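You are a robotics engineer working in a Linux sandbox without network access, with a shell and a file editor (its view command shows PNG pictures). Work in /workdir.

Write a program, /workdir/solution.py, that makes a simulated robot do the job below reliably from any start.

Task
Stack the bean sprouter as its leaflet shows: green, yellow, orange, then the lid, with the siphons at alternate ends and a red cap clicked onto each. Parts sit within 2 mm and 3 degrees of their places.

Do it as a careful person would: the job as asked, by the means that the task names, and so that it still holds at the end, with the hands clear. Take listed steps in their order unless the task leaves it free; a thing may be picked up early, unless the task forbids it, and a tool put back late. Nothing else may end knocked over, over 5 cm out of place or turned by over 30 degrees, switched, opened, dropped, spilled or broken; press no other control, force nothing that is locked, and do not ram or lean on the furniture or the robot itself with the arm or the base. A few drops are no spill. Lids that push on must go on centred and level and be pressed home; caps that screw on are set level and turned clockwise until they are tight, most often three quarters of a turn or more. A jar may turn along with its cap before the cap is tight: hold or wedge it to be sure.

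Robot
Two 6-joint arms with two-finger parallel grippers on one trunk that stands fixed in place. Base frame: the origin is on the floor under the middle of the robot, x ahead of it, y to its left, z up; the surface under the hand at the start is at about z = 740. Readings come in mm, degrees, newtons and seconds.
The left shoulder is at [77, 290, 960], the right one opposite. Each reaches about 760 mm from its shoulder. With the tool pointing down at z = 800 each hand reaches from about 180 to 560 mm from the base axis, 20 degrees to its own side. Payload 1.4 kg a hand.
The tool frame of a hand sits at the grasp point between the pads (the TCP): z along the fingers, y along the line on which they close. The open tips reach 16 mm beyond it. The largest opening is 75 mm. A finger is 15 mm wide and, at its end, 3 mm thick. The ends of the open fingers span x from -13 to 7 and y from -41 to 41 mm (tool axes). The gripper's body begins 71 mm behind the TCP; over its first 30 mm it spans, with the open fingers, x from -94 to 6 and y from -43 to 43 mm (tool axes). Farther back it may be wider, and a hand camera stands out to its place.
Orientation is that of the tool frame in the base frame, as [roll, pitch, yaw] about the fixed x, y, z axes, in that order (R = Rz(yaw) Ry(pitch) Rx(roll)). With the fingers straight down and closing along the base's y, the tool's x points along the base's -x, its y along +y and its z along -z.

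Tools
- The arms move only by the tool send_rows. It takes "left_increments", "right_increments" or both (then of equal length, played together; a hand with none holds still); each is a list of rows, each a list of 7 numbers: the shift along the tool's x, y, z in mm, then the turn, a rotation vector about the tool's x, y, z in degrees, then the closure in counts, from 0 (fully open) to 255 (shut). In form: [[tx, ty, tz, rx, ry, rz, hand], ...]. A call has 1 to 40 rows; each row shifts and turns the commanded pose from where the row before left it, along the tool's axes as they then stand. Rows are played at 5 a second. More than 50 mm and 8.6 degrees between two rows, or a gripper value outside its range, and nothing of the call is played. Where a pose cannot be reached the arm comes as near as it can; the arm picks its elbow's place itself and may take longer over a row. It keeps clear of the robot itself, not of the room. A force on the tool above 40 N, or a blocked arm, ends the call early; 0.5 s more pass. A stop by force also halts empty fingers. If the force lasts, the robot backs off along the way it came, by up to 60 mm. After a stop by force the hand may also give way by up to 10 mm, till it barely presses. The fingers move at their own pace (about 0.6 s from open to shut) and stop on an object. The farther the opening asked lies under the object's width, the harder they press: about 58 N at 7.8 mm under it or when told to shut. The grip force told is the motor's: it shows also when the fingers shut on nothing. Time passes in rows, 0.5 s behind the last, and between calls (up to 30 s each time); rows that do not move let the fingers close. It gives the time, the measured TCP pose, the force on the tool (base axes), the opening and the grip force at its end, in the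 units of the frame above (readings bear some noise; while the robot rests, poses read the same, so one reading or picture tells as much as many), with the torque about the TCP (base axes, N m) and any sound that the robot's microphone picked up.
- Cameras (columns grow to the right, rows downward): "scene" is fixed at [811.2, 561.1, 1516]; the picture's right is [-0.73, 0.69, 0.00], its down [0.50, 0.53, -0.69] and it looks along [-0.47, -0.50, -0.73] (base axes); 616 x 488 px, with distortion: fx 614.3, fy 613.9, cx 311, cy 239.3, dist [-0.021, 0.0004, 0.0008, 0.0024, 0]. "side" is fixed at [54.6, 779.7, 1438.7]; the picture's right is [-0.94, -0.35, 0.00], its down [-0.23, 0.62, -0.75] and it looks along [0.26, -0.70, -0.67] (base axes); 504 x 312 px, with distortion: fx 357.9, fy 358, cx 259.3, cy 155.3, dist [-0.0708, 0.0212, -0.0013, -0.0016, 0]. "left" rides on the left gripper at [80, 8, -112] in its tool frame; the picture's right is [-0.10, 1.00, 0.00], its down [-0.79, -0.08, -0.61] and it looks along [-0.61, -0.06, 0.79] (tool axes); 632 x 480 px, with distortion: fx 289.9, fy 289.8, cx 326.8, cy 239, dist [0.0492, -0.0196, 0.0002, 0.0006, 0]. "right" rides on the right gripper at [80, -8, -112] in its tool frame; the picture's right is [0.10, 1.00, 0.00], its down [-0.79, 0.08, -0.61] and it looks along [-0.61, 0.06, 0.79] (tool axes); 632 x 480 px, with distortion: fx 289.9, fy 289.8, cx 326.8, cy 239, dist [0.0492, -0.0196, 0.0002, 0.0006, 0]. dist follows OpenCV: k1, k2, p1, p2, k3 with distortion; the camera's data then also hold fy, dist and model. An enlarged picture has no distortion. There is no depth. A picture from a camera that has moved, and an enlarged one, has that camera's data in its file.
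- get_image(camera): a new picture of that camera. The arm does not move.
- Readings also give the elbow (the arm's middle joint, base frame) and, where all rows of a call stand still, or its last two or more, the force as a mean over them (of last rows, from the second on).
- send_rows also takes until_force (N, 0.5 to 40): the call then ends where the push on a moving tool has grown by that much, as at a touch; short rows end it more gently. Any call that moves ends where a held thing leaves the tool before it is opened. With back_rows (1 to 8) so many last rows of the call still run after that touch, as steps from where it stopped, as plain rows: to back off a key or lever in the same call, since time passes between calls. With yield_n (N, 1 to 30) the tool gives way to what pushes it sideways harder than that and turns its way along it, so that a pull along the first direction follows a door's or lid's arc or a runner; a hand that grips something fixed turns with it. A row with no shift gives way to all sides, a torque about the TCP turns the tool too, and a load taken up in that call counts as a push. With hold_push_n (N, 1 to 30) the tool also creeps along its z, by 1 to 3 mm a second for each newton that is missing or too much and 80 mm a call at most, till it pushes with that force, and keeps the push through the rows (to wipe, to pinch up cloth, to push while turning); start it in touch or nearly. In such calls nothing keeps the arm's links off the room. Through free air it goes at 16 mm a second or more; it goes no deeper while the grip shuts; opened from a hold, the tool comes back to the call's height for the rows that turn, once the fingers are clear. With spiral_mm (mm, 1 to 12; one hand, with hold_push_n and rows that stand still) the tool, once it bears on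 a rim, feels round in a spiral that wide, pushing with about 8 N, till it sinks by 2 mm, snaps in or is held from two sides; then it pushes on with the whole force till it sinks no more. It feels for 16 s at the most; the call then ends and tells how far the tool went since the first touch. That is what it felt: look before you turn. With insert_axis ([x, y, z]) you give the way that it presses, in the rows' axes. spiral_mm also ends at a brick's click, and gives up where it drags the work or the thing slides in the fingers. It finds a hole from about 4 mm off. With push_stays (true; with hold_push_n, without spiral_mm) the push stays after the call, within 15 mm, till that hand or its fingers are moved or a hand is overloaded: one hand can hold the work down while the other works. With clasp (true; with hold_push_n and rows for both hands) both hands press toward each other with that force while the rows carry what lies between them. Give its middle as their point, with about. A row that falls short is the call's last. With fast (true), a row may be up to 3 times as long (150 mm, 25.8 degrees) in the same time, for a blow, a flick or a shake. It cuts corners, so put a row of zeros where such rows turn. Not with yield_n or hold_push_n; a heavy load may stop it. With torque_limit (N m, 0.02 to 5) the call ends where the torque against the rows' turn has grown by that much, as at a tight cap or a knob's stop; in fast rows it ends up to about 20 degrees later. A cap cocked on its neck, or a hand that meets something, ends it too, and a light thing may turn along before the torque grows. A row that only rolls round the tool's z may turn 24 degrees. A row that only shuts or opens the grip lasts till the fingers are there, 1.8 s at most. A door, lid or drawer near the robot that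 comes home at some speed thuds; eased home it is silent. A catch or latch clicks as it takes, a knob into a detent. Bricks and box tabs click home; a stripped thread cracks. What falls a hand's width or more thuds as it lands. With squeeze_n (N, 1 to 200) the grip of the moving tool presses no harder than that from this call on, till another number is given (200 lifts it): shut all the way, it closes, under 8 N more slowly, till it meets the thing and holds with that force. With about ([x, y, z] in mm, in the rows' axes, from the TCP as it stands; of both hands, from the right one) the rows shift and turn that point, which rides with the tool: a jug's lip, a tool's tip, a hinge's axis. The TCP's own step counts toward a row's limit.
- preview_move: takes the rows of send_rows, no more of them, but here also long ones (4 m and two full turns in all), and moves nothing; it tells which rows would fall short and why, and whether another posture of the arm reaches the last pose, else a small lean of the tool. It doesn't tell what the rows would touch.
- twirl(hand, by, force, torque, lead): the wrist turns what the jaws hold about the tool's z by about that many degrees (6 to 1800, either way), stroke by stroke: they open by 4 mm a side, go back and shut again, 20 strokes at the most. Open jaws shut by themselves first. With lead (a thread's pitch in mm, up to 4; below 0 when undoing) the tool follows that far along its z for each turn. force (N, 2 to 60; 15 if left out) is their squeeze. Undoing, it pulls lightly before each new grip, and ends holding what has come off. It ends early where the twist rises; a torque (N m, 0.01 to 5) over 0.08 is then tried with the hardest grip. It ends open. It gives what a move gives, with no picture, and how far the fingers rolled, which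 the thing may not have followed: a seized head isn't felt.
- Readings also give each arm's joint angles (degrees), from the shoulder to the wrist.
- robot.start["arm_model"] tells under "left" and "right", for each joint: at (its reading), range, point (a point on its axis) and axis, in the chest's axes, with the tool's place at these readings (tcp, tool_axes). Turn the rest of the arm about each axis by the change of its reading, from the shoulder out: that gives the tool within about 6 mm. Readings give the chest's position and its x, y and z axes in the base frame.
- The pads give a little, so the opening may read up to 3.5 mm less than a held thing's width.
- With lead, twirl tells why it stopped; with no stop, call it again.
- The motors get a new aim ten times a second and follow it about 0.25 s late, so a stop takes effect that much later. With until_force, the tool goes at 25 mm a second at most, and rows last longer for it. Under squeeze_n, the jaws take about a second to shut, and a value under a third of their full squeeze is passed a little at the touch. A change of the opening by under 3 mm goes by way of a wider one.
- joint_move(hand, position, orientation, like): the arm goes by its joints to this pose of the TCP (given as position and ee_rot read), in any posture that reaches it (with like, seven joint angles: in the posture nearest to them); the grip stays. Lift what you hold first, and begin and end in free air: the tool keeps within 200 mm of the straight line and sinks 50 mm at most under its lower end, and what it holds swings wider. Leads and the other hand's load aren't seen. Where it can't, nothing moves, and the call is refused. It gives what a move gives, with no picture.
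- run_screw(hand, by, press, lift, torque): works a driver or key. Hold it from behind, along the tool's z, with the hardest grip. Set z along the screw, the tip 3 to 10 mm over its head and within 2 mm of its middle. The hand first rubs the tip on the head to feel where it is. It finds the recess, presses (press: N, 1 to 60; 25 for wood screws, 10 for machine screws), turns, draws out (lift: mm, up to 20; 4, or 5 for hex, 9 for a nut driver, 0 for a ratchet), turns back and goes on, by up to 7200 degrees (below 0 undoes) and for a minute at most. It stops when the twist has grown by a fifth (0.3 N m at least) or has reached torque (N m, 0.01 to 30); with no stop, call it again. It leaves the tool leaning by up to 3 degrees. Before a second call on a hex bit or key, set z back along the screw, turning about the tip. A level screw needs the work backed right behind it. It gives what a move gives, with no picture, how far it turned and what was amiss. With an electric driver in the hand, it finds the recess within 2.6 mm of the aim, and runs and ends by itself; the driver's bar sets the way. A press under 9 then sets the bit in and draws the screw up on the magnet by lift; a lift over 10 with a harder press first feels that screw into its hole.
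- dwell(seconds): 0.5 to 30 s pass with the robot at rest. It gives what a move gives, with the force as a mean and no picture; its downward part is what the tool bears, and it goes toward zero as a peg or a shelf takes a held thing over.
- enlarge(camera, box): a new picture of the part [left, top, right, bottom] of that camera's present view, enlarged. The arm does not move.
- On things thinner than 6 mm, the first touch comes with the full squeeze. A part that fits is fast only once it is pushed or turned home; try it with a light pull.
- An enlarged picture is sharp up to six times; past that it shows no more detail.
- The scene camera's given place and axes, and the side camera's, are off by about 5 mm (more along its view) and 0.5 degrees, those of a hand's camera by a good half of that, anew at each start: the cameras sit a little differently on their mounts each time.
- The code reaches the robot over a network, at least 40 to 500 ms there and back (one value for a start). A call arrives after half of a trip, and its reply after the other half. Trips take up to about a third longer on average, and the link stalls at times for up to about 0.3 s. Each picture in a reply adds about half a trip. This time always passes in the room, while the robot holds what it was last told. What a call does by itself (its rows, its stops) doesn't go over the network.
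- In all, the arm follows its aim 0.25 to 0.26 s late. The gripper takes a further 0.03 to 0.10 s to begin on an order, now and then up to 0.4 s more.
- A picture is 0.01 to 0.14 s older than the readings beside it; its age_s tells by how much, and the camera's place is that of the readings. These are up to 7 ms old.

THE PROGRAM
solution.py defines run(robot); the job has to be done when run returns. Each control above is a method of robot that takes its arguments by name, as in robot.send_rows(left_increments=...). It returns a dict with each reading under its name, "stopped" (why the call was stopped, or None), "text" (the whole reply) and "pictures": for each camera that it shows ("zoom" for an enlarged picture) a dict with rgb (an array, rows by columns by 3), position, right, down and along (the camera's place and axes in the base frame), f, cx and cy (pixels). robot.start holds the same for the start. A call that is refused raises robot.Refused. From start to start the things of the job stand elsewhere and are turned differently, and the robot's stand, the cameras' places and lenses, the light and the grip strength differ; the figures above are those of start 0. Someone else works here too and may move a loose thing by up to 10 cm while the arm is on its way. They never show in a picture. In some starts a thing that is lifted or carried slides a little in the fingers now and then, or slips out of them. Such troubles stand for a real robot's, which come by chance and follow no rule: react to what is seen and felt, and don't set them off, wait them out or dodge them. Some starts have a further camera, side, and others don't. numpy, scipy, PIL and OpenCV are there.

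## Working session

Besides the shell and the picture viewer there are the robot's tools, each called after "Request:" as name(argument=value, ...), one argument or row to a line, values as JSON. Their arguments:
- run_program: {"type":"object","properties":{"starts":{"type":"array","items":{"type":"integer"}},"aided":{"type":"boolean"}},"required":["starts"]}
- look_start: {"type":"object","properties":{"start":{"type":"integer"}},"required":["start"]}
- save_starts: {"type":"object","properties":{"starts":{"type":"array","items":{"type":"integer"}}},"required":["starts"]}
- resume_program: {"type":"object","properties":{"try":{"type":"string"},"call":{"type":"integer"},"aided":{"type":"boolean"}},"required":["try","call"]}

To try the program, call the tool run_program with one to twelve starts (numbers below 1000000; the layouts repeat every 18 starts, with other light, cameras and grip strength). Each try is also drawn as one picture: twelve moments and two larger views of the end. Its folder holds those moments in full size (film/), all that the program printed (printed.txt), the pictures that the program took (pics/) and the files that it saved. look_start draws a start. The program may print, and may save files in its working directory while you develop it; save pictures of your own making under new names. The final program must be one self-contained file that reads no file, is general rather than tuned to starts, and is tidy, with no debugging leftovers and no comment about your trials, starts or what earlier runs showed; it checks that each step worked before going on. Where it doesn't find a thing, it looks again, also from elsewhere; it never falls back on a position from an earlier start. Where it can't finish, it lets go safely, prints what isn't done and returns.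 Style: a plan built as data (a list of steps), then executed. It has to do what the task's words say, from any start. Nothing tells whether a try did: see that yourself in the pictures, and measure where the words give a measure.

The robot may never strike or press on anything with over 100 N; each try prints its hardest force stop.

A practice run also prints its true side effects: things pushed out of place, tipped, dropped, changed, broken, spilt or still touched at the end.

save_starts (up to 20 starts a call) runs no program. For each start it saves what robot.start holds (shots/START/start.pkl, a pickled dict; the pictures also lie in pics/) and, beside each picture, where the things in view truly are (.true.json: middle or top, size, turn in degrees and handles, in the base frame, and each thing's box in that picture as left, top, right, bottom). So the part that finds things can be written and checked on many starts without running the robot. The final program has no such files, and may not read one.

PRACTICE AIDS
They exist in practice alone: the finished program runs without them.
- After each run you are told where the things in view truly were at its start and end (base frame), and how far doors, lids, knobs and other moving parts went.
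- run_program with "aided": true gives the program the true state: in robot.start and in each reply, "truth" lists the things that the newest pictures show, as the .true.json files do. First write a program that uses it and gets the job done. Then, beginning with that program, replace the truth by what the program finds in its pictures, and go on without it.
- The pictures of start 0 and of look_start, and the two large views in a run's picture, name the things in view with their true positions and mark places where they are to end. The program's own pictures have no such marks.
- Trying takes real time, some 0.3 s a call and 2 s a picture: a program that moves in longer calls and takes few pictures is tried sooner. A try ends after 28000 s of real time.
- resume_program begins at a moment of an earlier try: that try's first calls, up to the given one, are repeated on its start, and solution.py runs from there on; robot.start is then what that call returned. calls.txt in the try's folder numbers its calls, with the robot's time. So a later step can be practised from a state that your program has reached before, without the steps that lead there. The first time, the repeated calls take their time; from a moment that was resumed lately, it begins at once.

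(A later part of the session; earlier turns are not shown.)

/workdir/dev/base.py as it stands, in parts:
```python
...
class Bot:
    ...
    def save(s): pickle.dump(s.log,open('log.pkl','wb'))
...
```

View /workdir/runs/061_start204/film.png

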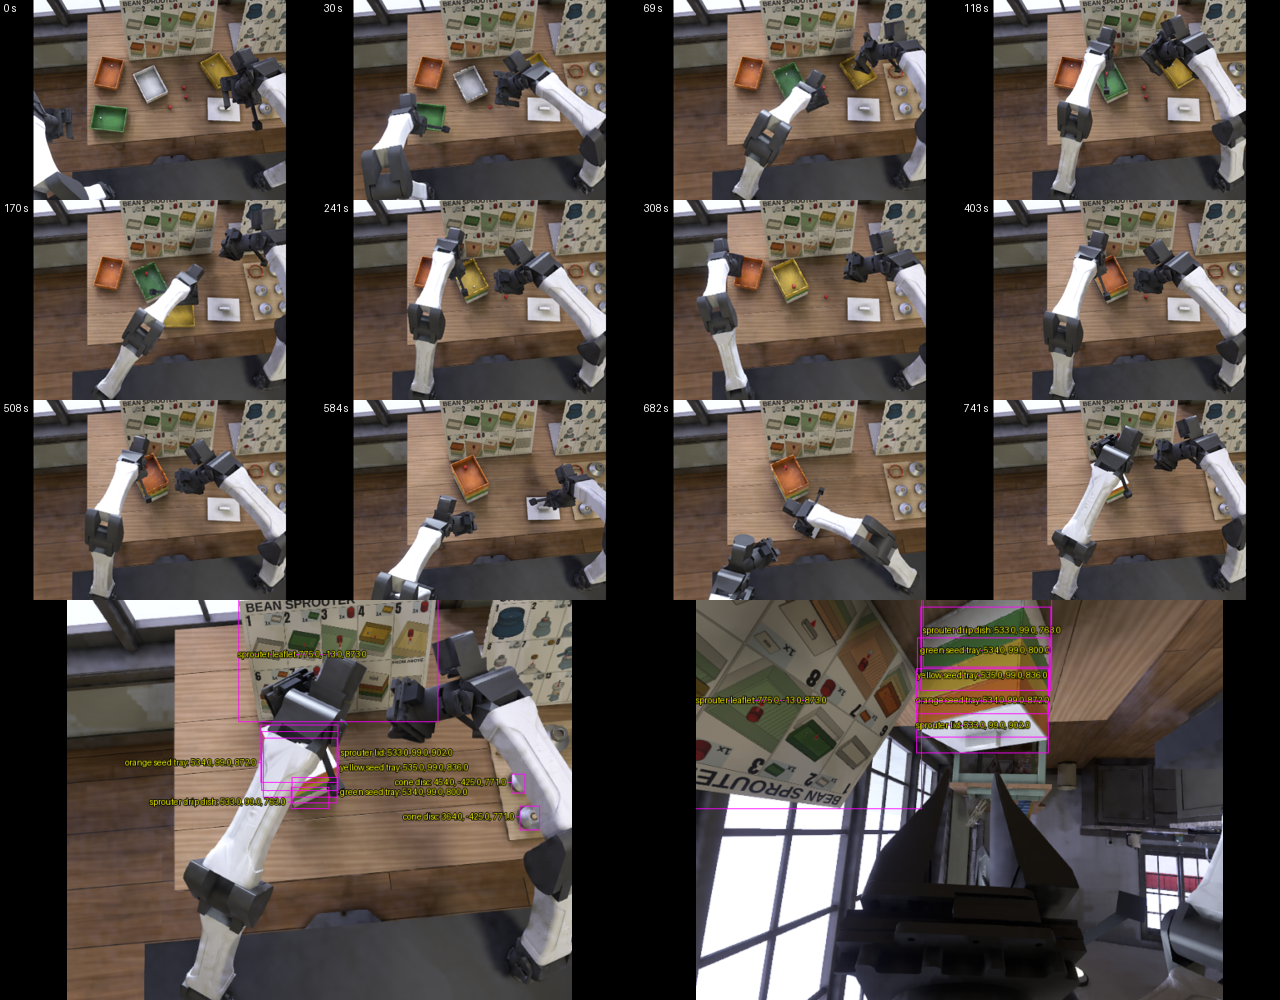

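```bash
cd /workdir && ls runs/061_start204 && wc -l runs/061_start204/calls.txt && cut -c1-110 runs/061_start204/calls.txt | awk '{print $0}' | sed -n '1,5p' && awk '{for(i=1;i<=NF;i++) if($i ~ /^(send_rows|preview_move|get_image|enlarge|joint_move|dwell)/){split($i,a,"(");c[a[1]]++;break}} END{for(k in c) print k,c[k]}' runs/061_start204/calls.txt
```

```text
calls.txt
film
film.png
pics
printed.txt
solution.py
1605 runs/061_start204/calls.txt
1 0.8 s get_image
2 1.0 s get_image
3 1.1 s get_image
4 1.6 s enlarge
5 2.1 s enlarge
get_image 96
preview_move 939
send_rows 226
dwell 2
enlarge 342
```

```bash
cd /workdir && grep -v "preview_move\|enlarge\|get_image" runs/061_start204/calls.txt | awk '$2>560' | cut -c1-170 | head -60; ls runs/061_start204/film; ls runs/061_start204/pics | wc -l
```

```text
647 561.8 s send_rows
649 570.5 s send_rows
650 571.7 s send_rows
652 573.0 s send_rows
654 575.0 s send_rows
656 576.1 s send_rows
658 578.7 s send_rows
661 581.1 s send_rows
662 582.7 s dwell
671 587.6 s send_rows
673 596.2 s send_rows
674 597.8 s send_rows
676 599.2 s send_rows
678 601.0 s send_rows
679 601.7 s send_rows
680 602.5 s send_rows
682 603.7 s send_rows
684 606.3 s send_rows
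1543 678.4 s send_rows
1545 682.5 s send_rows
1547 683.7 s send_rows
1548 685.9 s send_rows
1549 686.9 s send_rows
1550 687.9 s send_rows
1551 689.6 s send_rows
1557 694.6 s send_rows
1559 699.9 s send_rows
1561 701.3 s send_rows
1563 703.2 s send_rows
1565 704.2 s send_rows
1566 705.0 s send_rows
1567 705.8 s send_rows
1568 706.8 s send_rows
1570 709.5 s send_rows
1575 718.8 s send_rows
1577 720.5 s send_rows
1582 724.6 s send_rows
1583 727.0 s send_rows
1584 729.6 s send_rows
1589 732.6 s send_rows
1594 735.2 s send_rows
1595 737.0 s send_rows
1605 741.1 s send_rows
00_0s.png
01_30s.png
02_69s.png
03_118s.png
04_170s.png
05_241s.png
06_308s.png
07_403s.png
08_508s.png
09_584s.png
10_682s.png
11_741s.png
884
```

```bash
cd /workdir && grep -n "has left the fingers" solution.py; sed -n 1995,2113p solution.py
```

```text
1321:            raise Trouble(f"{name} has left the fingers")
    def recover(self):
        """Draws the hands back from what they are close to, and sets down what they hold."""
        world = self.world
        for hand in HANDS:
            name = world.load(hand)
            if name in CAPS and world.clicked:
                self.release(hand)
                continue
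            balls = self.mover.swept(hand, [world.frame(hand)])[0]
            if clearance(balls, world.blocks([name], solid=True)) < 8 or balls[:, 2].min() < TABLE + 40:
                if not name:
                    self.mover.grip(hand, max(world.arms[hand].opening, world.arms[hand].width + LOOSE))
                self.mover.retreat(hand)
            if name:
                self.put_down(hand, self.picked_at)

    def attempt(self, step, names):
        """Brings one of the parts to its place, or to where it can be grasped for that."""
        self.refresh()
        self.require([step.base])
        self.require(names)
        options = [self.planner.first_seat()] if step.base == "dish" else seats(step.part, step.base)
        move = self.planner.plan([name for name in names if name in self.world.known], step.base, options)
        if move is None:
            self.world.known -= set(names)
            raise Trouble(f"no grasp brings {names[0]} nearer to its place")
        tool = self.world.frame(move.name) @ move.grasp
        try:
            self.execute(move)
        except self.troubles as trouble:
            self.planner.failed[move.hand] += [tool] * (3 if isinstance(trouble, Blocked) else 1)
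            raise

    def execute(self, move):
        goal = self.goal(move)
        self.make_room(move.hand, [self.world.frame(move.name) @ move.grasp, goal @ move.grasp], goal[:3, 3])
        if not move.width:
            return self.sweep(move)
        self.pick(move)
        if move.base and self.offset(move.name, move.base)[0] < 5:
            if move.name in CAPS:
                self.click(move)
                return self.release(move.hand)
            self.unseat(move)
        self.lift(move.hand)
        if move.base is None:
            self.put_down(move.hand, move.seat @ move.grasp)
        else:
            self.place(move)

    def perform(self, step):
        """Does a step and tells how it came out; after a cap, its tray is checked once more."""
        self.assemble(step)
        if step.part != "cap":
            across, _, angle = self.offset(*step)
            return f"{across:.1f} mm and {angle:.1f} degrees off"
        outcome = "clicked" if self.world.clicked else "seen home"
        self.assemble(Step(step.base, self.world.reopen(step.base)))
        return outcome

    def assemble(self, step):
        """Makes attempts until the part is found in its place."""
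        world = self.world
        world.clicked, tolerance = False, 0.8
        names = [name for name in PARTS if kind_of(name) == step.part and name not in world.base_of]
        for _ in range(ATTEMPTS):
            try:
                self.recover()
                name = min(names, key=lambda name: self.offset(name, step.base).max())
                if self.sits(name, step.base):
                    world.join(name, step.base)
                    if name in CAPS:
                        return
                    self.measure_stack(name, step.base)
                    if self.centred(name, step.base, 1.25, tolerance):
                        return
                    world.reopen(name)
                    tolerance += 0.25
                self.attempt(step, names)
            except self.troubles as trouble:
                print(f"{step.part} onto {step.base}: {trouble}")
                if self.fruitless == 2:
                    break
        raise Trouble("too many attempts")

    def withdraw(self):
        """Lets go of what is held and takes both hands clear of everything."""
        for count in range(3):
            try:
                for hand in filter(self.world.load, HANDS) if count else ():
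                    self.abandon(hand)
                self.recover()
                for hand in HANDS[::-1] if count % 2 else HANDS:
                    self.mover.park(hand)
                return
            except self.troubles as trouble:
                print(f"withdrawing: {trouble}")

    def abandon(self, hand):
        """Lowers a load that can't be taken back until it rests on something, and lets go."""
        name = self.world.load(hand)
        self.mover.touch(hand, lowest(kind_of(name), self.world.frame(name)) - TABLE, 8)
        self.release(hand)


def run(robot):
    job, remaining = Job(robot), list(PLAN)
    try:
        job.survey()
        for step in PLAN:
            print(f"{step.part} on {step.base}: {job.perform(step)}")
            remaining.remove(step)
    except Exception as trouble:
        print(f"Giving up: {trouble}")
    job.withdraw()
    for step in remaining:
        print(f"Not done: {step.part} onto {step.base}")
    if not remaining:
        print("The sprouter is stacked.")
```

```bash
cd /workdir && ls runs/061_start204/pics | grep png | tail -75 | tr '\n' ' '; sed -n '656,700p' runs/061_start204/calls.txt | tr '\n' ';'; sed -n 1300,1345p solution.py
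```

```text
584_zoom.png 585_zoom.png 586_zoom.png 587_zoom.png 588_zoom.png 593_left.png 594_zoom.png 595_zoom.png 596_zoom.png 597_zoom.png 598_zoom.png 599_left.png 600_zoom.png 601_left.png 602_right.png 603_scene.png 610_zoom.png 614_zoom.png 616_zoom.png 617_zoom.png 618_zoom.png 619_zoom.png 620_left.png 622_zoom.png 625_zoom.png 626_zoom.png 629_zoom.png 630_zoom.png 631_zoom.png 632_zoom.png 639_zoom.png 640_zoom.png 641_zoom.png 642_zoom.png 644_zoom.png 645_zoom.png 646_zoom.png 647_zoom.png 650_zoom.png 651_zoom.png 652_zoom.png 653_zoom.png 654_zoom.png 655_zoom.png 656_zoom.png 657_zoom.png 658_left.png 659_right.png 660_scene.png 667_zoom.png 669_zoom.png 672_zoom.png 675_zoom.png 677_zoom.png 681_left.png 682_zoom.png 684_right.png 685_scene.png 691_zoom.png 693_zoom.png 695_zoom.png 697_zoom.png 699_zoom.png 703_left.png 704_zoom.png 705_zoom.png 706_zoom.png 707_right.png 708_zoom.png 709_scene.png 715_zoom.png 717_zoom.png 721_zoom.png 723_zoom.png 725_zoom.png 656 576.1 s send_rows;657 576.2 s enlarge;658 578.7 s send_rows;659 578.8 s enlarge;660 579.2 s preview_move;661 581.1 s send_rows;662 582.7 s dwell;663 582.7 s get_image;664 583.3 s enlarge;665 583.5 s enlarge;666 583.6 s enlarge;667 583.8 s get_image;668 584.2 s enlarge;669 584.4 s get_image;670 585.6 s preview_move;671 587.6 s send_rows;672 587.6 s preview_move;673 596.2 s send_rows;674 597.8 s send_rows;675 597.9 s enlarge;676 599.2 s send_rows;677 599.3 s enlarge;678 601.0 s send_rows;679 601.7 s send_rows;680 602.5 s send_rows;681 602.6 s enlarge;682 603.7 s send_rows;683 603.8 s enlarge;684 606.3 s send_rows;685 606.4 s enlarge;686 606.7 s preview_move;687 606.8 s preview_move;688 606.8 s preview_move;689 606.9 s preview_move;690 607.0 s preview_move;691 607.1 s preview_move;692 607.1 s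 preview_move;693 607.2 s preview_move;694 607.3 s preview_move;695 607.4 s preview_move;696 607.5 s preview_move;697 607.6 s preview_move;698 607.6 s preview_move;699 607.7 s preview_move;700 607.8 s preview_move;
    def play(self, hand, readings, **options):
        """Moves through poses as the arm reads them; returns why it was stopped, if it was."""
        rows = self.rows(hand, readings)
        for first in range(0, len(rows), 40):
            reply = self.robot.send_rows(**{hand + "_increments": rows[first:first + 40]}, **options)
            self.world.note(reply)
            if "left the tool" in str(reply["stopped"]):
                self.world.note(self.robot.dwell(seconds=1.0))
            self.check_load(hand)
            if "out of reach" in reply["text"]:
                raise Trouble(f"the {hand} hand fell short")
            if reply["stopped"]:
                return reply["stopped"]
        return None

    def check_load(self, hand):
        name, arm = self.world.load(hand), self.world.arms[hand]
        if name and arm.gap < 0.4 * arm.width:
            self.world.attach(name, None)
            self.world.known.discard(name)
            raise Trouble(f"{name} has left the fingers")

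    def readings(self, hand, poses):
        return [self.world.arms[hand].bent(T, -self.world.offsets(hand)) for T in poses]

    def follow(self, hand, poses):
        stopped = self.play(hand, self.readings(hand, poses))
        if stopped:
            raise Trouble(f"the {hand} hand was stopped: {stopped}")

    def line(self, hand, T, step=12.0):
        self.follow(hand, straight(self.world.frame(hand), T, step))

    def lower(self, hand, depth):
        """A slow stroke downward; where it meets something, the soft arm presses by about 2 N for each mm left."""
        self.lowered += depth
        self.line(hand, shift(z=-depth) @ self.world.frame(hand), 3)

    def touch(self, hand, depth, force):
        """A stroke downward that ends where it meets something; tells whether it did."""
        now = self.world.frame(hand)
        return bool(self.play(hand, self.readings(hand, straight(now, shift(z=-depth) @ now, 3)), until_force=force))

    def rise(self, hand, least=0.0, aside=(0.0, 0.0)):
        """Takes back the strokes downward, and so their pressure."""
```

```bash
cd /workdir && python3 -c "
from PIL import Image
import glob,os,re
fs=sorted(glob.glob('runs/061_start204/pics/*.png'),key=lambda f:int(os.path.basename(f).split('_')[0]))
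print(len(fs), [os.path.basename(f) for f in fs[-52:]])
sel=fs[-48:-24]
W=260
im=Image.new('RGB',(W*6,200*4))
from PIL import ImageDraw
for i,f in enumerate(sel):
    a=Image.open(f).convert('RGB'); a.thumbnail((W,200)); ImageDraw.Draw(a).text((2,2),os.path.basename(f),fill=(255,255,0)); im.paste(a,((i%6)*W,(i//6)*200))
im.save('/tmp/m204.png')
"
```

```text
442 ['681_left.png', '682_zoom.png', '684_right.png', '685_scene.png', '691_zoom.png', '693_zoom.png', '695_zoom.png', '697_zoom.png', '699_zoom.png', '703_left.png', '704_zoom.png', '705_zoom.png', '706_zoom.png', '707_right.png', '708_zoom.png', '709_scene.png', '715_zoom.png', '717_zoom.png', '721_zoom.png', '723_zoom.png', '725_zoom.png', '1589_right.png', '1595_left.png', '1596_zoom.png', '1597_right.png', '1598_scene.png', '1603_left.png', '1605_left.png', '1607_left.png', '1612_left.png', '1614_left.png', '1615_zoom.png', '1621_left.png', '1622_zoom.png', '1623_zoom.png', '1624_zoom.png', '1629_left.png', '1630_zoom.png', '1631_zoom.png', '1632_zoom.png', '1634_left.png', '1635_zoom.png', '1636_zoom.png', '1637_zoom.png', '1640_zoom.png', '1641_zoom.png', '1642_zoom.png', '1643_zoom.png', '1644_zoom.png', '1645_zoom.png', '1646_zoom.png', '1647_zoom.png']
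```

View /tmp/m204.png

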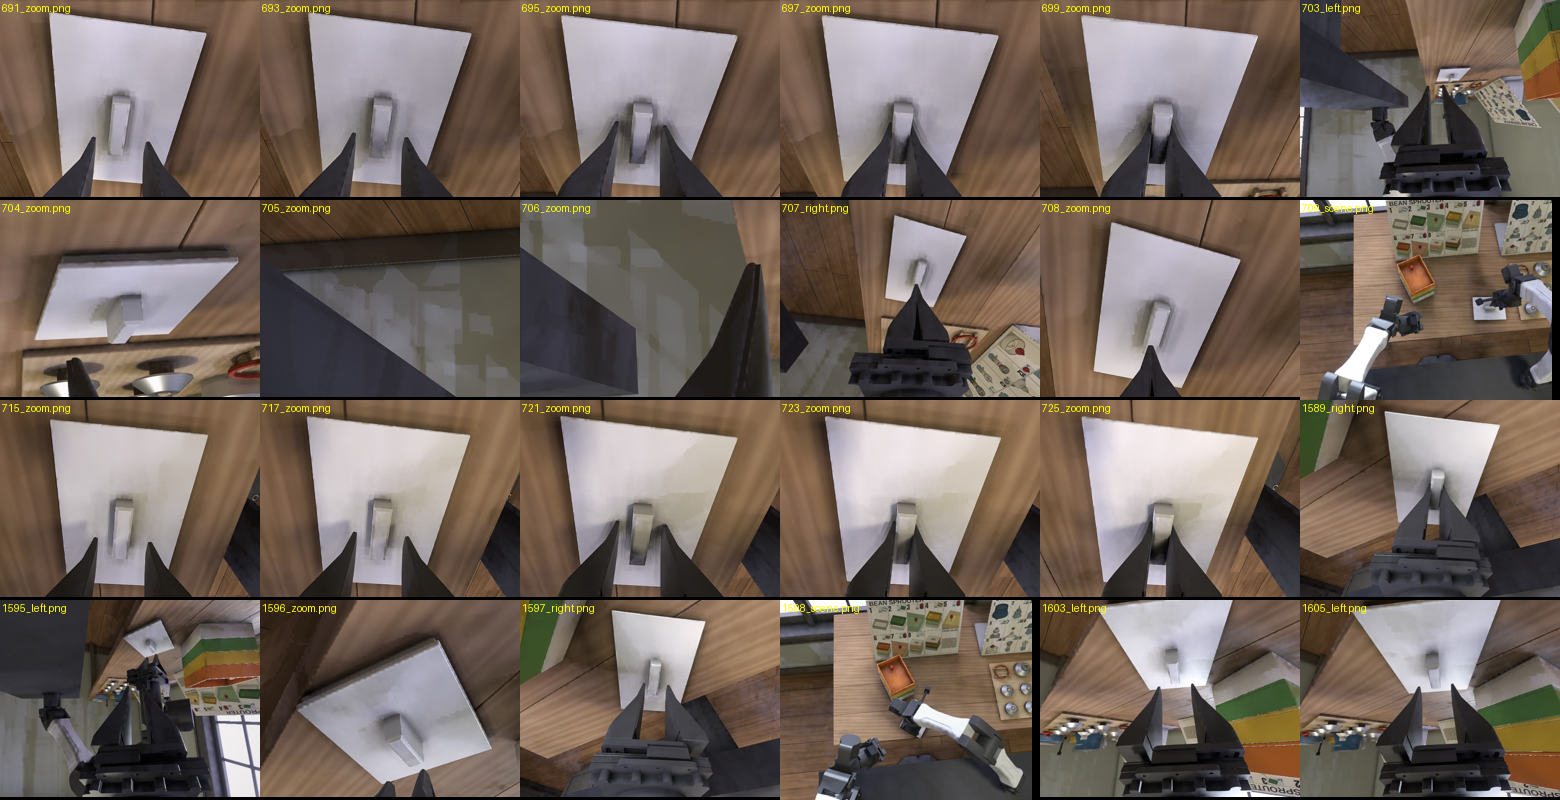

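Request:
run_program(
  starts=[205,206,207,208,209,210,211,212,213,214],
)

```text
start 205: the program ran to its end; ended at 686 s after 689 calls; force stops 0; side effects: none; picture: runs/062_start205/film.png
truly, at the start (base frame, mm): sprouter drip dish middle [504.0, -66.0, 763.0], turned -14.0 degrees; green seed tray middle [375.0, 230.0, 762.0], turned -95.0 degrees; yellow seed tray middle [580.0, -237.0, 762.0], turned -9.0 degrees; orange seed tray middle [535.0, 211.0, 762.0], turned -88.0 degrees; sprouter lid middle [353.0, -317.0, 756.0], turned 91.0 degrees; siphon cap middle [336.0, 70.0, 750.0], turned -157.0 degrees; siphon cap middle [340.0, 24.0, 750.0], turned -123.0 degrees; siphon cap middle [358.0, -150.0, 750.0], turned 54.0 degrees; cone disc middle [364.0, -475.0, 771.0], turned -90.0 degrees; cone disc middle [454.0, -475.0, 771.0], turned -90.0 degrees; cone disc middle [364.0, -570.0, 771.0], turned -90.0 degrees; red sealing ring middle [554.0, -470.0, 761.0], turned -90.0 degrees; cone disc middle [454.0, -570.0, 771.0], turned -90.0 degrees; drying board middle [464.0, -570.0, 760.0], turned -90.0 degrees; drum hood middle [554.0, -570.0, 777.0], turned -90.0 degrees
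truly, at the end (base frame, mm): sprouter drip dish middle [503.0, -65.0, 763.0], turned -14.0 degrees; green seed tray middle [504.0, -65.0, 800.0], turned 167.0 degrees; yellow seed tray middle [504.0, -66.0, 836.0], turned -13.0 degrees; orange seed tray middle [504.0, -65.0, 872.0], turned 167.0 degrees; sprouter lid middle [505.0, -66.0, 902.0], turned 167.0 degrees; siphon cap middle [463.0, -56.0, 873.0], turned 176.0 degrees; siphon cap middle [545.0, -76.0, 837.0], turned -136.0 degrees; sprouter leaflet middle [777.0, 44.0, 873.0], turned -89.0 degrees
green onto dish: green not seen where expected
green onto dish: the right hand met something on its way down
green on dish: 0.2 mm and 0.2 degrees off
cap on green: clicked
yellow on green: 0.9 mm and 0.1 degrees off
cap on yellow: clicked
orange on yellow: 0.1 mm and 0.4 degrees off
cap on orange: clicked
lid on orange: 1.0 mm and 0.3 degrees off
The sprouter is stacked.

start 206: the program ran to its end; ended at 438 s after 488 calls; force stops 0; side effects: none; picture: runs/062_start206/film.png
truly, at the start (base frame, mm): sprouter drip dish middle [449.0, 173.0, 763.0], turned -104.0 degrees; green seed tray middle [214.0, 423.0, 762.0], turned 79.0 degrees; yellow seed tray middle [435.0, -130.0, 762.0], turned -147.0 degrees; orange seed tray middle [414.0, 382.0, 762.0], turned 32.0 degrees; sprouter lid middle [230.0, -25.0, 756.0], turned 100.0 degrees; siphon cap middle [238.0, 224.0, 750.0], turned -39.0 degrees; siphon cap middle [233.0, 124.0, 750.0], turned 172.0 degrees; siphon cap middle [227.0, 179.0, 750.0], turned -49.0 degrees; sprouter leaflet middle [648.0, 178.0, 873.0], turned -89.0 degrees; cone disc middle [304.0, -325.0, 771.0], turned -90.0 degrees; cone disc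 middle [214.0, -325.0, 771.0], turned -90.0 degrees; red sealing ring middle [404.0, -320.0, 761.0], turned -90.0 degrees; cone disc middle [304.0, -420.0, 771.0], turned -90.0 degrees; cone disc middle [214.0, -420.0, 771.0], turned -90.0 degrees
truly, at the end (base frame, mm): sprouter drip dish middle [449.0, 173.0, 763.0], turned -104.0 degrees; green seed tray middle [449.0, 173.0, 800.0], turned 76.0 degrees; yellow seed tray middle [449.0, 173.0, 836.0], turned -104.0 degrees; orange seed tray middle [450.0, 173.0, 872.0], turned 76.0 degrees; sprouter lid middle [449.0, 173.0, 902.0], turned -104.0 degrees; siphon cap middle [459.0, 214.0, 801.0], turned -7.0 degrees; siphon cap middle [459.0, 214.0, 873.0], turned 129.0 degrees; siphon cap middle [439.0, 132.0, 837.0], turned 103.0 degrees; sprouter leaflet middle [648.0, 178.0, 873.0], turned -89.0 degrees; red sealing ring middle [404.0, -320.0, 761.0], turned -90.0 degrees
green on dish: 0.4 mm and 0.2 degrees off
cap on green: clicked
yellow on green: 0.7 mm and 0.1 degrees off
cap on yellow: clicked
orange on yellow: 0.3 mm and 0.0 degrees off
cap on orange: clicked
lid on orange: 0.1 mm and 0.1 degrees off
The sprouter is stacked.

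start 207: the program ran to its end; ended at 574 s after 469 calls; force stops 0; side effects: none; picture: runs/062_start207/film.png
truly, at the start (base frame, mm): sprouter drip dish middle [410.0, 157.0, 763.0], turned -43.0 degrees; green seed tray middle [325.0, 363.0, 762.0], turned 102.0 degrees; yellow seed tray middle [448.0, -45.0, 762.0], turned -95.0 degrees; orange seed tray middle [495.0, 403.0, 762.0], turned 89.0 degrees; sprouter lid middle [300.0, -81.0, 756.0], turned 96.0 degrees; siphon cap middle [209.0, 350.0, 750.0], turned 172.0 degrees; siphon cap middle [281.0, 218.0, 750.0], turned 142.0 degrees; siphon cap middle [240.0, 151.0, 750.0], turned 91.0 degrees; cone disc middle [264.0, -275.0, 771.0], turned -90.0 degrees; cone disc middle [354.0, -275.0, 771.0], turned -90.0 degrees; red sealing ring middle [454.0, -270.0, 761.0], turned -90.0 degrees; cone disc middle [264.0, -370.0, 771.0], turned -90.0 degrees; cone disc middle [354.0, -370.0, 771.0], turned -90.0 degrees; drying board middle [364.0, -370.0, 760.0], turned -90.0 degrees; drum hood middle [454.0, -370.0, 777.0], turned -90.0 degrees; sprouter leaflet middle [687.0, 169.0, 873.0], turned -91.0 degrees
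truly, at the end (base frame, mm): sprouter drip dish middle [410.0, 157.0, 763.0], turned -43.0 degrees; green seed tray middle [410.0, 158.0, 800.0], turned 137.0 degrees; yellow seed tray middle [410.0, 157.0, 836.0], turned -44.0 degrees; orange seed tray middle [410.0, 158.0, 872.0], turned 136.0 degrees; sprouter lid middle [410.0, 157.0, 902.0], turned 137.0 degrees; siphon cap middle [380.0, 187.0, 873.0], turned 30.0 degrees; siphon cap middle [380.0, 186.0, 801.0], turned 64.0 degrees; siphon cap middle [440.0, 128.0, 837.0], turned -133.0 degrees; cone disc middle [354.0, -275.0, 771.0], turned -90.0 degrees; red sealing ring middle [454.0, -270.0, 761.0], turned -90.0 degrees; cone disc middle [264.0, -275.0, 771.0], turned -90.0 degrees; sprouter leaflet middle [687.0, 169.0, 873.0], turned -91.0 degrees; drum hood middle [454.0, -370.0, 777.0], turned -90.0 degrees; cone disc middle [354.0, -370.0, 771.0], turned -90.0 degrees; drying board middle [364.0, -370.0, 760.0], turned -90.0 degrees; cone disc middle [264.0, -370.0, 771.0], turned -90.0 degrees
green onto dish: green has left the fingers
green on dish: 0.4 mm and 0.1 degrees off
cap on green: clicked
yellow on green: 0.2 mm and 0.2 degrees off
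cap on yellow: clicked
orange on yellow: 0.6 mm and 0.2 degrees off
cap onto orange: cap 3 not seen where expected
cap on orange: clicked
lid on orange: 0.4 mm and 0.1 degrees off
The sprouter is stacked.

start 208: the program ran to its end; ended at 470 s after 472 calls; force stops 0; side effects: none; picture: runs/062_start208/film.png
truly, at the start (base frame, mm): sprouter drip dish middle [427.0, 63.0, 763.0], turned 180.0 degrees; green seed tray middle [334.0, 263.0, 762.0], turned 79.0 degrees; yellow seed tray middle [525.0, -178.0, 762.0], turned -71.0 degrees; orange seed tray middle [529.0, 297.0, 762.0], turned -156.0 degrees; sprouter lid middle [327.0, -147.0, 756.0], turned -66.0 degrees; siphon cap middle [452.0, 156.0, 750.0], turned -48.0 degrees; siphon cap middle [313.0, 33.0, 750.0], turned -14.0 degrees; siphon cap middle [256.0, -1.0, 750.0], turned 45.0 degrees; cone disc middle [314.0, -375.0, 771.0], turned -90.0 degrees; cone disc middle [404.0, -375.0, 771.0], turned -90.0 degrees; cone disc middle [314.0, -470.0, 771.0], turned -90.0 degrees
truly, at the end (base frame, mm): sprouter drip dish middle [427.0, 63.0, 763.0], turned 180.0 degrees; green seed tray middle [428.0, 63.0, 800.0], turned 180.0 degrees; yellow seed tray middle [428.0, 64.0, 836.0], turned 0.0 degrees; orange seed tray middle [427.0, 64.0, 872.0], turned 180.0 degrees; sprouter lid middle [427.0, 63.0, 902.0], turned 0.0 degrees; siphon cap middle [386.0, 63.0, 801.0], turned -78.0 degrees; siphon cap middle [470.0, 64.0, 837.0], turned -14.0 degrees; siphon cap middle [385.0, 64.0, 873.0], turned -164.0 degrees; sprouter leaflet middle [761.0, 73.0, 873.0], turned -83.0 degrees
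green on dish: 0.3 mm and 0.2 degrees off
cap on green: clicked
yellow on green: 0.2 mm and 0.1 degrees off
cap on yellow: clicked
orange on yellow: 0.5 mm and 0.1 degrees off
cap on orange: clicked
lid onto orange: lid not seen where expected
lid on orange: 0.7 mm and 0.0 degrees off
The sprouter is stacked.

start 209: the program ran to its end; ended at 771 s after 633 calls; force stops 0; side effects: none; picture: runs/062_start209/film.png
truly, at the start (base frame, mm): sprouter drip dish middle [549.0, 212.0, 763.0], turned 63.0 degrees; green seed tray middle [419.0, 474.0, 762.0], turned 15.0 degrees; yellow seed tray middle [614.0, -81.0, 762.0], turned -161.0 degrees; orange seed tray middle [661.0, 430.0, 762.0], turned -179.0 degrees; sprouter lid middle [423.0, -85.0, 756.0], turned -118.0 degrees; siphon cap middle [395.0, 243.0, 750.0], turned 94.0 degrees; siphon cap middle [469.0, 70.0, 750.0], turned -60.0 degrees; siphon cap middle [430.0, 164.0, 750.0], turned -159.0 degrees; cone disc middle [414.0, -275.0, 771.0], turned -90.0 degrees; cone disc middle [504.0, -275.0, 771.0], turned -90.0 degrees; cone disc middle [414.0, -370.0, 771.0], turned -90.0 degrees; cone disc middle [504.0, -370.0, 771.0], turned -90.0 degrees; red sealing ring middle [604.0, -270.0, 761.0], turned -90.0 degrees; drying board middle [514.0, -370.0, 760.0], turned -90.0 degrees; cone disc middle [414.0, -465.0, 771.0], turned -90.0 degrees; drum hood middle [604.0, -370.0, 777.0], turned -90.0 degrees
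truly, at the end (base frame, mm): sprouter drip dish middle [549.0, 212.0, 763.0], turned 63.0 degrees; green seed tray middle [548.0, 212.0, 800.0], turned 63.0 degrees; yellow seed tray middle [549.0, 212.0, 836.0], turned -117.0 degrees; orange seed tray middle [549.0, 212.0, 872.0], turned 63.0 degrees; sprouter lid middle [548.0, 212.0, 902.0], turned -117.0 degrees; siphon cap middle [530.0, 175.0, 837.0], turned 111.0 degrees; siphon cap middle [568.0, 250.0, 873.0], turned -43.0 degrees; siphon cap middle [567.0, 250.0, 801.0], turned -171.0 degrees; sprouter leaflet middle [826.0, 117.0, 873.0], turned -92.0 degrees
green on dish: 0.5 mm and 0.1 degrees off
cap on green: clicked
yellow on green: 0.5 mm and 0.1 degrees off
cap on yellow: clicked
orange on yellow: 0.6 mm and 0.2 degrees off
cap on orange: clicked
lid on orange: 0.3 mm and 0.2 degrees off
The sprouter is stacked.

start 210: the program ran to its end; ended at 475 s after 490 calls; force stops 0; side effects: none; picture: runs/062_start210/film.png
truly, at the start (base frame, mm): sprouter drip dish middle [515.0, 235.0, 763.0], turned -93.0 degrees; green seed tray middle [323.0, 369.0, 762.0], turned 48.0 degrees; yellow seed tray middle [535.0, -12.0, 762.0], turned 83.0 degrees; orange seed tray middle [515.0, 413.0, 762.0], turned 98.0 degrees; sprouter lid middle [350.0, -135.0, 756.0], turned 117.0 degrees; siphon cap middle [417.0, 247.0, 750.0], turned -96.0 degrees; siphon cap middle [529.0, 128.0, 750.0], turned -67.0 degrees; siphon cap middle [286.0, 122.0, 750.0], turned 157.0 degrees; cone disc middle [314.0, -325.0, 771.0], turned -90.0 degrees; cone disc middle [404.0, -325.0, 771.0], turned -90.0 degrees; cone disc middle [314.0, -420.0, 771.0], turned -90.0 degrees; red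 sealing ring middle [504.0, -320.0, 761.0], turned -90.0 degrees; cone disc middle [404.0, -420.0, 771.0], turned -90.0 degrees
truly, at the end (base frame, mm): sprouter drip dish middle [515.0, 235.0, 763.0], turned -93.0 degrees; green seed tray middle [515.0, 235.0, 800.0], turned -93.0 degrees; yellow seed tray middle [515.0, 235.0, 836.0], turned 87.0 degrees; orange seed tray middle [515.0, 234.0, 872.0], turned -93.0 degrees; sprouter lid middle [515.0, 235.0, 902.0], turned 87.0 degrees; siphon cap middle [517.0, 277.0, 837.0], turned -69.0 degrees; siphon cap middle [513.0, 193.0, 801.0], turned 96.0 degrees; siphon cap middle [513.0, 193.0, 873.0], turned -148.0 degrees; sprouter leaflet middle [748.0, 178.0, 873.0], turned -83.0 degrees
green on dish: 0.4 mm and 0.1 degrees off
cap on green: clicked
yellow on green: 0.7 mm and 0.1 degrees off
cap on yellow: clicked
orange on yellow: 0.1 mm and 0.1 degrees off
cap on orange: clicked
lid on orange: 0.7 mm and 0.1 degrees off
The sprouter is stacked.

start 211: the program ran to its end; ended at 671 s after 476 calls; force stops 0; side effects: none; picture: runs/062_start211/film.png
truly, at the start (base frame, mm): sprouter drip dish middle [424.0, 198.0, 763.0], turned 3.0 degrees; green seed tray middle [313.0, 397.0, 762.0], turned -68.0 degrees; yellow seed tray middle [563.0, 27.0, 762.0], turned -92.0 degrees; orange seed tray middle [533.0, 368.0, 762.0], turned 11.0 degrees; sprouter lid middle [366.0, -115.0, 756.0], turned -174.0 degrees; siphon cap middle [373.0, 94.0, 750.0], turned -35.0 degrees; siphon cap middle [273.0, 196.0, 750.0], turned -123.0 degrees; siphon cap middle [430.0, 46.0, 750.0], turned 149.0 degrees; cone disc middle [314.0, -370.0, 771.0], turned -90.0 degrees; cone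 disc middle [314.0, -465.0, 771.0], turned -90.0 degrees; white parting disc middle [404.0, -465.0, 781.0], turned -90.0 degrees; cone disc middle [404.0, -370.0, 771.0], turned -90.0 degrees; cone disc middle [314.0, -275.0, 771.0], turned -90.0 degrees; drying board middle [414.0, -370.0, 760.0], turned -90.0 degrees; cone disc middle [404.0, -275.0, 771.0], turned -90.0 degrees; drum hood middle [504.0, -370.0, 777.0], turned -90.0 degrees
truly, at the end (base frame, mm): sprouter drip dish middle [424.0, 198.0, 763.0], turned 3.0 degrees; green seed tray middle [424.0, 198.0, 800.0], turned 3.0 degrees; yellow seed tray middle [424.0, 198.0, 836.0], turned -177.0 degrees; orange seed tray middle [424.0, 198.0, 872.0], turned 3.0 degrees; sprouter lid middle [424.0, 197.0, 902.0], turned -177.0 degrees; siphon cap middle [382.0, 196.0, 837.0], turned 31.0 degrees; siphon cap middle [466.0, 201.0, 801.0], turned -165.0 degrees; siphon cap middle [466.0, 200.0, 873.0], turned -178.0 degrees; cone disc middle [314.0, -275.0, 771.0], turned -90.0 degrees; cone disc middle [404.0, -275.0, 771.0], turned -90.0 degrees; sprouter leaflet middle [744.0, 203.0, 873.0], turned -88.0 degrees; red sealing ring middle [504.0, -270.0, 761.0], turned -90.0 degrees
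green on dish: 0.4 mm and 0.0 degrees off
cap onto green: cap 1 not seen where expected
cap on green: clicked
yellow on green: 0.1 mm and 0.1 degrees off
cap on yellow: clicked
orange on yellow: 0.5 mm and 0.0 degrees off
cap on orange: clicked
lid onto orange: lid has left the fingers
lid on orange: 0.2 mm and 0.0 degrees off
The sprouter is stacked.

start 212: the program ran to its end; ended at 508 s after 542 calls; force stops 0; side effects: none; picture: runs/062_start212/film.png
truly, at the start (base frame, mm): sprouter drip dish middle [443.0, 119.0, 763.0], turned -87.0 degrees; green seed tray middle [303.0, 317.0, 762.0], turned -90.0 degrees; yellow seed tray middle [528.0, -79.0, 762.0], turned -116.0 degrees; orange seed tray middle [491.0, 330.0, 762.0], turned -86.0 degrees; sprouter lid middle [356.0, -91.0, 756.0], turned -85.0 degrees; siphon cap middle [311.0, 134.0, 750.0], turned -7.0 degrees; siphon cap middle [292.0, 57.0, 750.0], turned -94.0 degrees; siphon cap middle [256.0, -20.0, 750.0], turned -49.0 degrees; cone disc middle [314.0, -325.0, 771.0], turned -90.0 degrees; cone disc middle [404.0, -325.0, 771.0], turned -90.0 degrees; red sealing ring middle [504.0, -320.0, 761.0], turned -90.0 degrees; cone disc middle [314.0, -420.0, 771.0], turned -90.0 degrees; cone disc middle [404.0, -420.0, 771.0], turned -90.0 degrees; drying board middle [414.0, -420.0, 760.0], turned -90.0 degrees; drum hood middle [504.0, -420.0, 777.0], turned -90.0 degrees
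truly, at the end (base frame, mm): sprouter drip dish middle [443.0, 119.0, 763.0], turned -87.0 degrees; green seed tray middle [444.0, 119.0, 800.0], turned 92.0 degrees; yellow seed tray middle [444.0, 119.0, 836.0], turned -87.0 degrees; orange seed tray middle [444.0, 120.0, 872.0], turned 93.0 degrees; sprouter lid middle [443.0, 119.0, 902.0], turned -87.0 degrees; siphon cap middle [442.0, 161.0, 801.0], turned 56.0 degrees; siphon cap middle [446.0, 77.0, 837.0], turned 30.0 degrees; siphon cap middle [442.0, 162.0, 873.0], turned -75.0 degrees; sprouter leaflet middle [751.0, 188.0, 873.0], turned -83.0 degrees; cone disc middle [314.0, -325.0, 771.0], turned -90.0 degrees; cone disc middle [404.0, -325.0, 771.0], turned -90.0 degrees
green on dish: 0.1 mm and 0.3 degrees off
cap on green: clicked
yellow on green: 0.4 mm and 0.1 degrees off
cap on yellow: clicked
orange on yellow: 0.6 mm and 0.1 degrees off
cap on orange: clicked
lid on orange: 0.7 mm and 0.0 degrees off
The sprouter is stacked.

start 213: the program ran to its end; ended at 525 s after 456 calls; force stops 0; side effects: none; picture: runs/062_start213/film.png
truly, at the start (base frame, mm): sprouter drip dish middle [452.0, 57.0, 763.0], turned 1.0 degrees; green seed tray middle [307.0, 257.0, 762.0], turned -97.0 degrees; yellow seed tray middle [512.0, -161.0, 762.0], turned -120.0 degrees; orange seed tray middle [472.0, 301.0, 762.0], turned 108.0 degrees; sprouter lid middle [314.0, -252.0, 756.0], turned 81.0 degrees; siphon cap middle [307.0, 27.0, 750.0], turned -160.0 degrees; siphon cap middle [289.0, 87.0, 750.0], turned -161.0 degrees; siphon cap middle [333.0, -43.0, 750.0], turned -3.0 degrees; cone disc middle [264.0, -425.0, 771.0], turned -90.0 degrees; cone disc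 middle [354.0, -425.0, 771.0], turned -90.0 degrees; red sealing ring middle [454.0, -420.0, 761.0], turned -90.0 degrees; cone disc middle [264.0, -520.0, 771.0], turned -90.0 degrees; cone disc middle [354.0, -520.0, 771.0], turned -90.0 degrees; drying board middle [364.0, -520.0, 760.0], turned -90.0 degrees; drum hood middle [454.0, -520.0, 777.0], turned -90.0 degrees
truly, at the end (base frame, mm): sprouter drip dish middle [452.0, 57.0, 763.0], turned 1.0 degrees; green seed tray middle [452.0, 57.0, 800.0], turned -179.0 degrees; yellow seed tray middle [452.0, 57.0, 836.0], turned 1.0 degrees; orange seed tray middle [452.0, 57.0, 872.0], turned -179.0 degrees; sprouter lid middle [453.0, 57.0, 902.0], turned 1.0 degrees; siphon cap middle [410.0, 56.0, 873.0], turned 21.0 degrees; sprouter leaflet middle [716.0, 71.0, 873.0], turned -91.0 degrees
green on dish: 1.0 mm and 0.0 degrees off
cap on green: clicked
yellow on green: 0.6 mm and 0.1 degrees off
cap on yellow: clicked
orange on yellow: 0.3 mm and 0.1 degrees off
cap on orange: clicked
lid on orange: 0.7 mm and 0.1 degrees off
The sprouter is stacked.

start 214: the program ran to its end; ended at 681 s after 535 calls; force stops 0; side effects: none; picture: runs/062_start214/film.png
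truly, at the start (base frame, mm): sprouter drip dish middle [385.0, 158.0, 763.0], turned -2.0 degrees; green seed tray middle [251.0, 314.0, 762.0], turned -87.0 degrees; yellow seed tray middle [459.0, -17.0, 762.0], turned 99.0 degrees; orange seed tray middle [507.0, 369.0, 762.0], turned 91.0 degrees; sprouter lid middle [258.0, -40.0, 756.0], turned -86.0 degrees; siphon cap middle [276.0, 99.0, 750.0], turned -22.0 degrees; siphon cap middle [207.0, 120.0, 750.0], turned -8.0 degrees; siphon cap middle [282.0, 180.0, 750.0], turned -170.0 degrees; cone disc middle [264.0, -325.0, 771.0], turned -90.0 degrees; cone disc middle [354.0, -325.0, 771.0], turned -90.0 degrees; red sealing ring middle [454.0, -320.0, 761.0], turned -90.0 degrees; sprouter leaflet middle [659.0, 38.0, 873.0], turned -93.0 degrees; cone disc middle [264.0, -420.0, 771.0], turned -90.0 degrees; cone disc middle [354.0, -420.0, 771.0], turned -90.0 degrees
truly, at the end (base frame, mm): sprouter drip dish middle [385.0, 158.0, 763.0], turned -2.0 degrees; green seed tray middle [385.0, 158.0, 800.0], turned -2.0 degrees; yellow seed tray middle [385.0, 158.0, 836.0], turned 178.0 degrees; orange seed tray middle [385.0, 158.0, 872.0], turned -2.0 degrees; sprouter lid middle [384.0, 159.0, 902.0], turned -1.0 degrees; siphon cap middle [427.0, 157.0, 801.0], turned -23.0 degrees; sprouter leaflet middle [659.0, 38.0, 873.0], turned -93.0 degrees; cone disc middle [264.0, -325.0, 771.0], turned -90.0 degrees; cone disc middle [354.0, -325.0, 771.0], turned -90.0 degrees; red sealing ring middle [454.0, -320.0, 761.0], turned -90.0 degrees
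green on dish: 0.6 mm and 0.1 degrees off
cap on green: clicked
yellow on green: 0.8 mm and 0.1 degrees off
cap on yellow: clicked
orange on yellow: 0.6 mm and 0.1 degrees off
cap on orange: clicked
lid on orange: 0.8 mm and 0.2 degrees off
The sprouter is stacked.
```

```bash
cd /workdir && ls runs | tail -32 | tr '\n' ' '; ls -t dev | head -12; grep -v "preview_move" runs/062_start205/calls.txt | sed -n '1,110p' | tr '\n' ';' | sed 's/ s / /g; s/send_rows/S/g; s/enlarge/E/g; s/get_image/G/g'
```

```text
058_start9703 058_start9704 059_start187 059_start188 059_start189 059_start190 059_start191 059_start192 059_start193 059_start194 059_start195 060_start187 060_start195 061_start196 061_start197 061_start198 061_start199 061_start200 061_start201 061_start202 061_start203 061_start204 062_start205 062_start206 062_start207 062_start208 062_start209 062_start210 062_start211 062_start212 062_start213 062_start214 mc.py
S.py
ms.py
st2.py
st.py
src_ctx12
final_059.py
tc4.py
tc2.py
tc3.npy
tc3.py
src_ctx11
1 0.9 G;2 1.1 G;3 1.3 G;4 2.1 E;5 3.1 E;6 3.3 E;7 3.5 E;8 3.8 E;9 4.2 G;10 4.8 E;11 5.4 E;12 6.1 E;13 6.7 E;14 7.1 G;15 7.7 E;16 8.8 E;17 9.2 G;18 9.9 E;20 13.8 S;21 13.9 G;22 14.6 G;23 15.2 G;24 16.4 G;25 17.0 G;26 17.7 G;28 21.9 S;29 22.0 G;30 22.7 G;31 23.3 G;33 27.9 S;34 28.0 G;35 28.7 G;36 29.4 G;38 32.4 S;39 32.5 G;40 33.2 G;41 34.0 G;43 38.6 S;44 38.8 G;45 39.5 G;46 40.1 G;48 44.4 S;49 44.5 G;50 45.2 G;51 45.6 G;53 50.1 S;54 50.2 G;55 50.8 G;56 51.4 G;58 56.0 S;59 56.1 G;60 56.7 G;61 57.2 G;63 64.2 S;64 64.3 G;65 64.9 G;66 65.3 G;68 69.9 S;69 70.0 G;70 70.6 G;71 71.1 G;73 75.7 S;74 75.8 G;75 76.4 G;76 77.0 G;78 80.7 S;79 80.8 G;80 81.4 G;81 81.8 G;83 85.2 S;84 85.3 G;85 85.9 G;86 86.4 G;88 91.9 S;89 92.0 G;90 92.6 G;91 93.1 G;93 98.7 S;94 98.8 G;95 99.3 G;96 99.8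 G;97 100.2 G;98 100.7 G;99 101.2 G;101 108.1 S;104 113.8 S;105 113.8 E;106 114.2 E;107 114.3 E;108 114.5 E;109 115.0 G;110 116.1 G;111 117.2 G;112 117.7 G;113 118.6 G;114 119.4 E;115 119.5 E;116 119.7 E;117 119.8 E;119 126.5 S;121 132.2 S;122 132.3 E;123 133.7 S;124 133.7 E;125 135.7 S;126 136.5 S;127 136.6 E;128 137.8 S;129 137.9 E;130 140.5 S;
```

View /workdir/runs/062_start205/film.png

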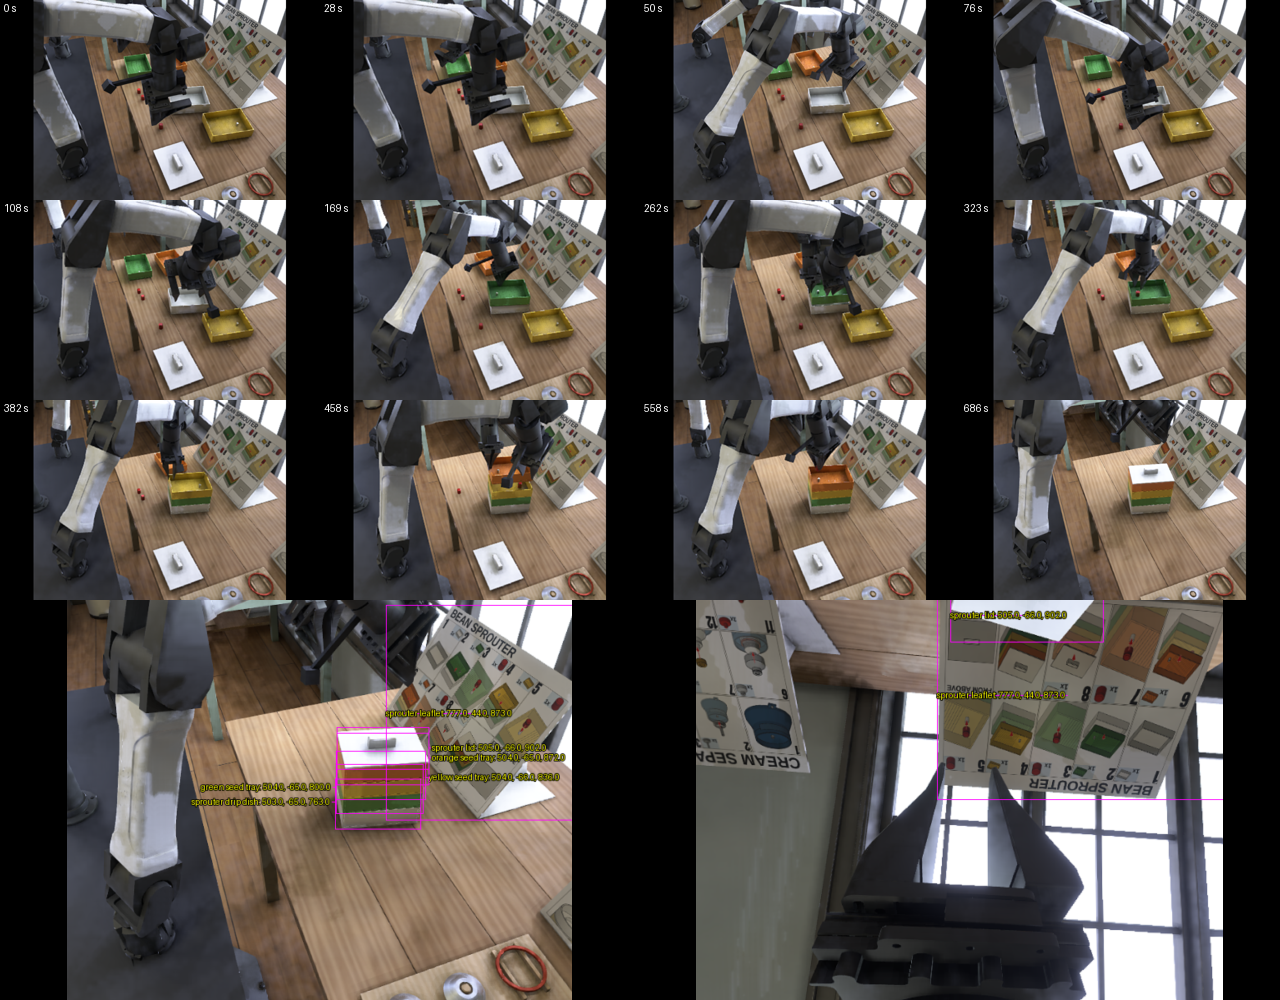

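```bash
cd /workdir && cat dev/ms.py | head -20; cat > solution.py <<'EOF'
def run(robot):
    seen = {}
    for camera in ("scene", "left", "right"):
        for thing in robot.get_image(camera=camera).get("truth") or []:
            seen[str(thing.get("name"))] = thing
    for name, thing in seen.items():
        if "tray" in name or "dish" in name or "lid" in name:
            print(name, {k: v for k, v in thing.items() if k in ("middle", "turn", "turn_deg", "turned")})
    if not seen:
        print("no truth")
EOF
```

```text
# offline: offsets of the tiers from the dish's axis, from the last pictures of a try
from util import *
from scipy.optimize import minimize
TIERS=[('dish',0),('green',38),('yellow',74),('orange',110),('lid',146)]
def coarse(v,D):
    hsv=cv2.cvtColor((v.rgb/255).astype(np.float32),cv2.COLOR_RGB2HSV); h,s=hsv[...,0],hsv[...,1]
    g=((h>75)&(h<170)&(s>0.3)).astype(np.float32)
    if g.mean()<0.004: return None
    eye=apply(inv(D),v.pose[:3,3]); P=[]
    for a in (0,1):
        if abs(eye[a])>HALF[a]:
            for t in np.linspace(-1,1,30):
                for z in np.linspace(46,82,8):
                    p=np.zeros(3); p[a]=np.sign(eye[a])*HALF[a]; p[1-a]=t*HALF[1-a]; p[2]=z
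                    P.append((*p,HALF[1-a]*abs(eye[a]-p[a])/norm(eye-p)**3))
    P=np.array(P); T0=v.pose.copy(); gs=cv2.resize(g,None,fx=.5,fy=.5,interpolation=cv2.INTER_AREA)
    quads=[[np.insert([t*HALF[1-a],z],a,np.sign(eye[a])*HALF[a]) for t,z in ((-1,46),(1,46),(1,82),(-1,82))] for a in (0,1) if abs(eye[a])>HALF[a]]
    C=D@shift(z=64)
    def cost(x):
        v.pose=C@from_vector(x)@inv(C)@T0; m=np.zeros(gs.shape,np.uint8)
```

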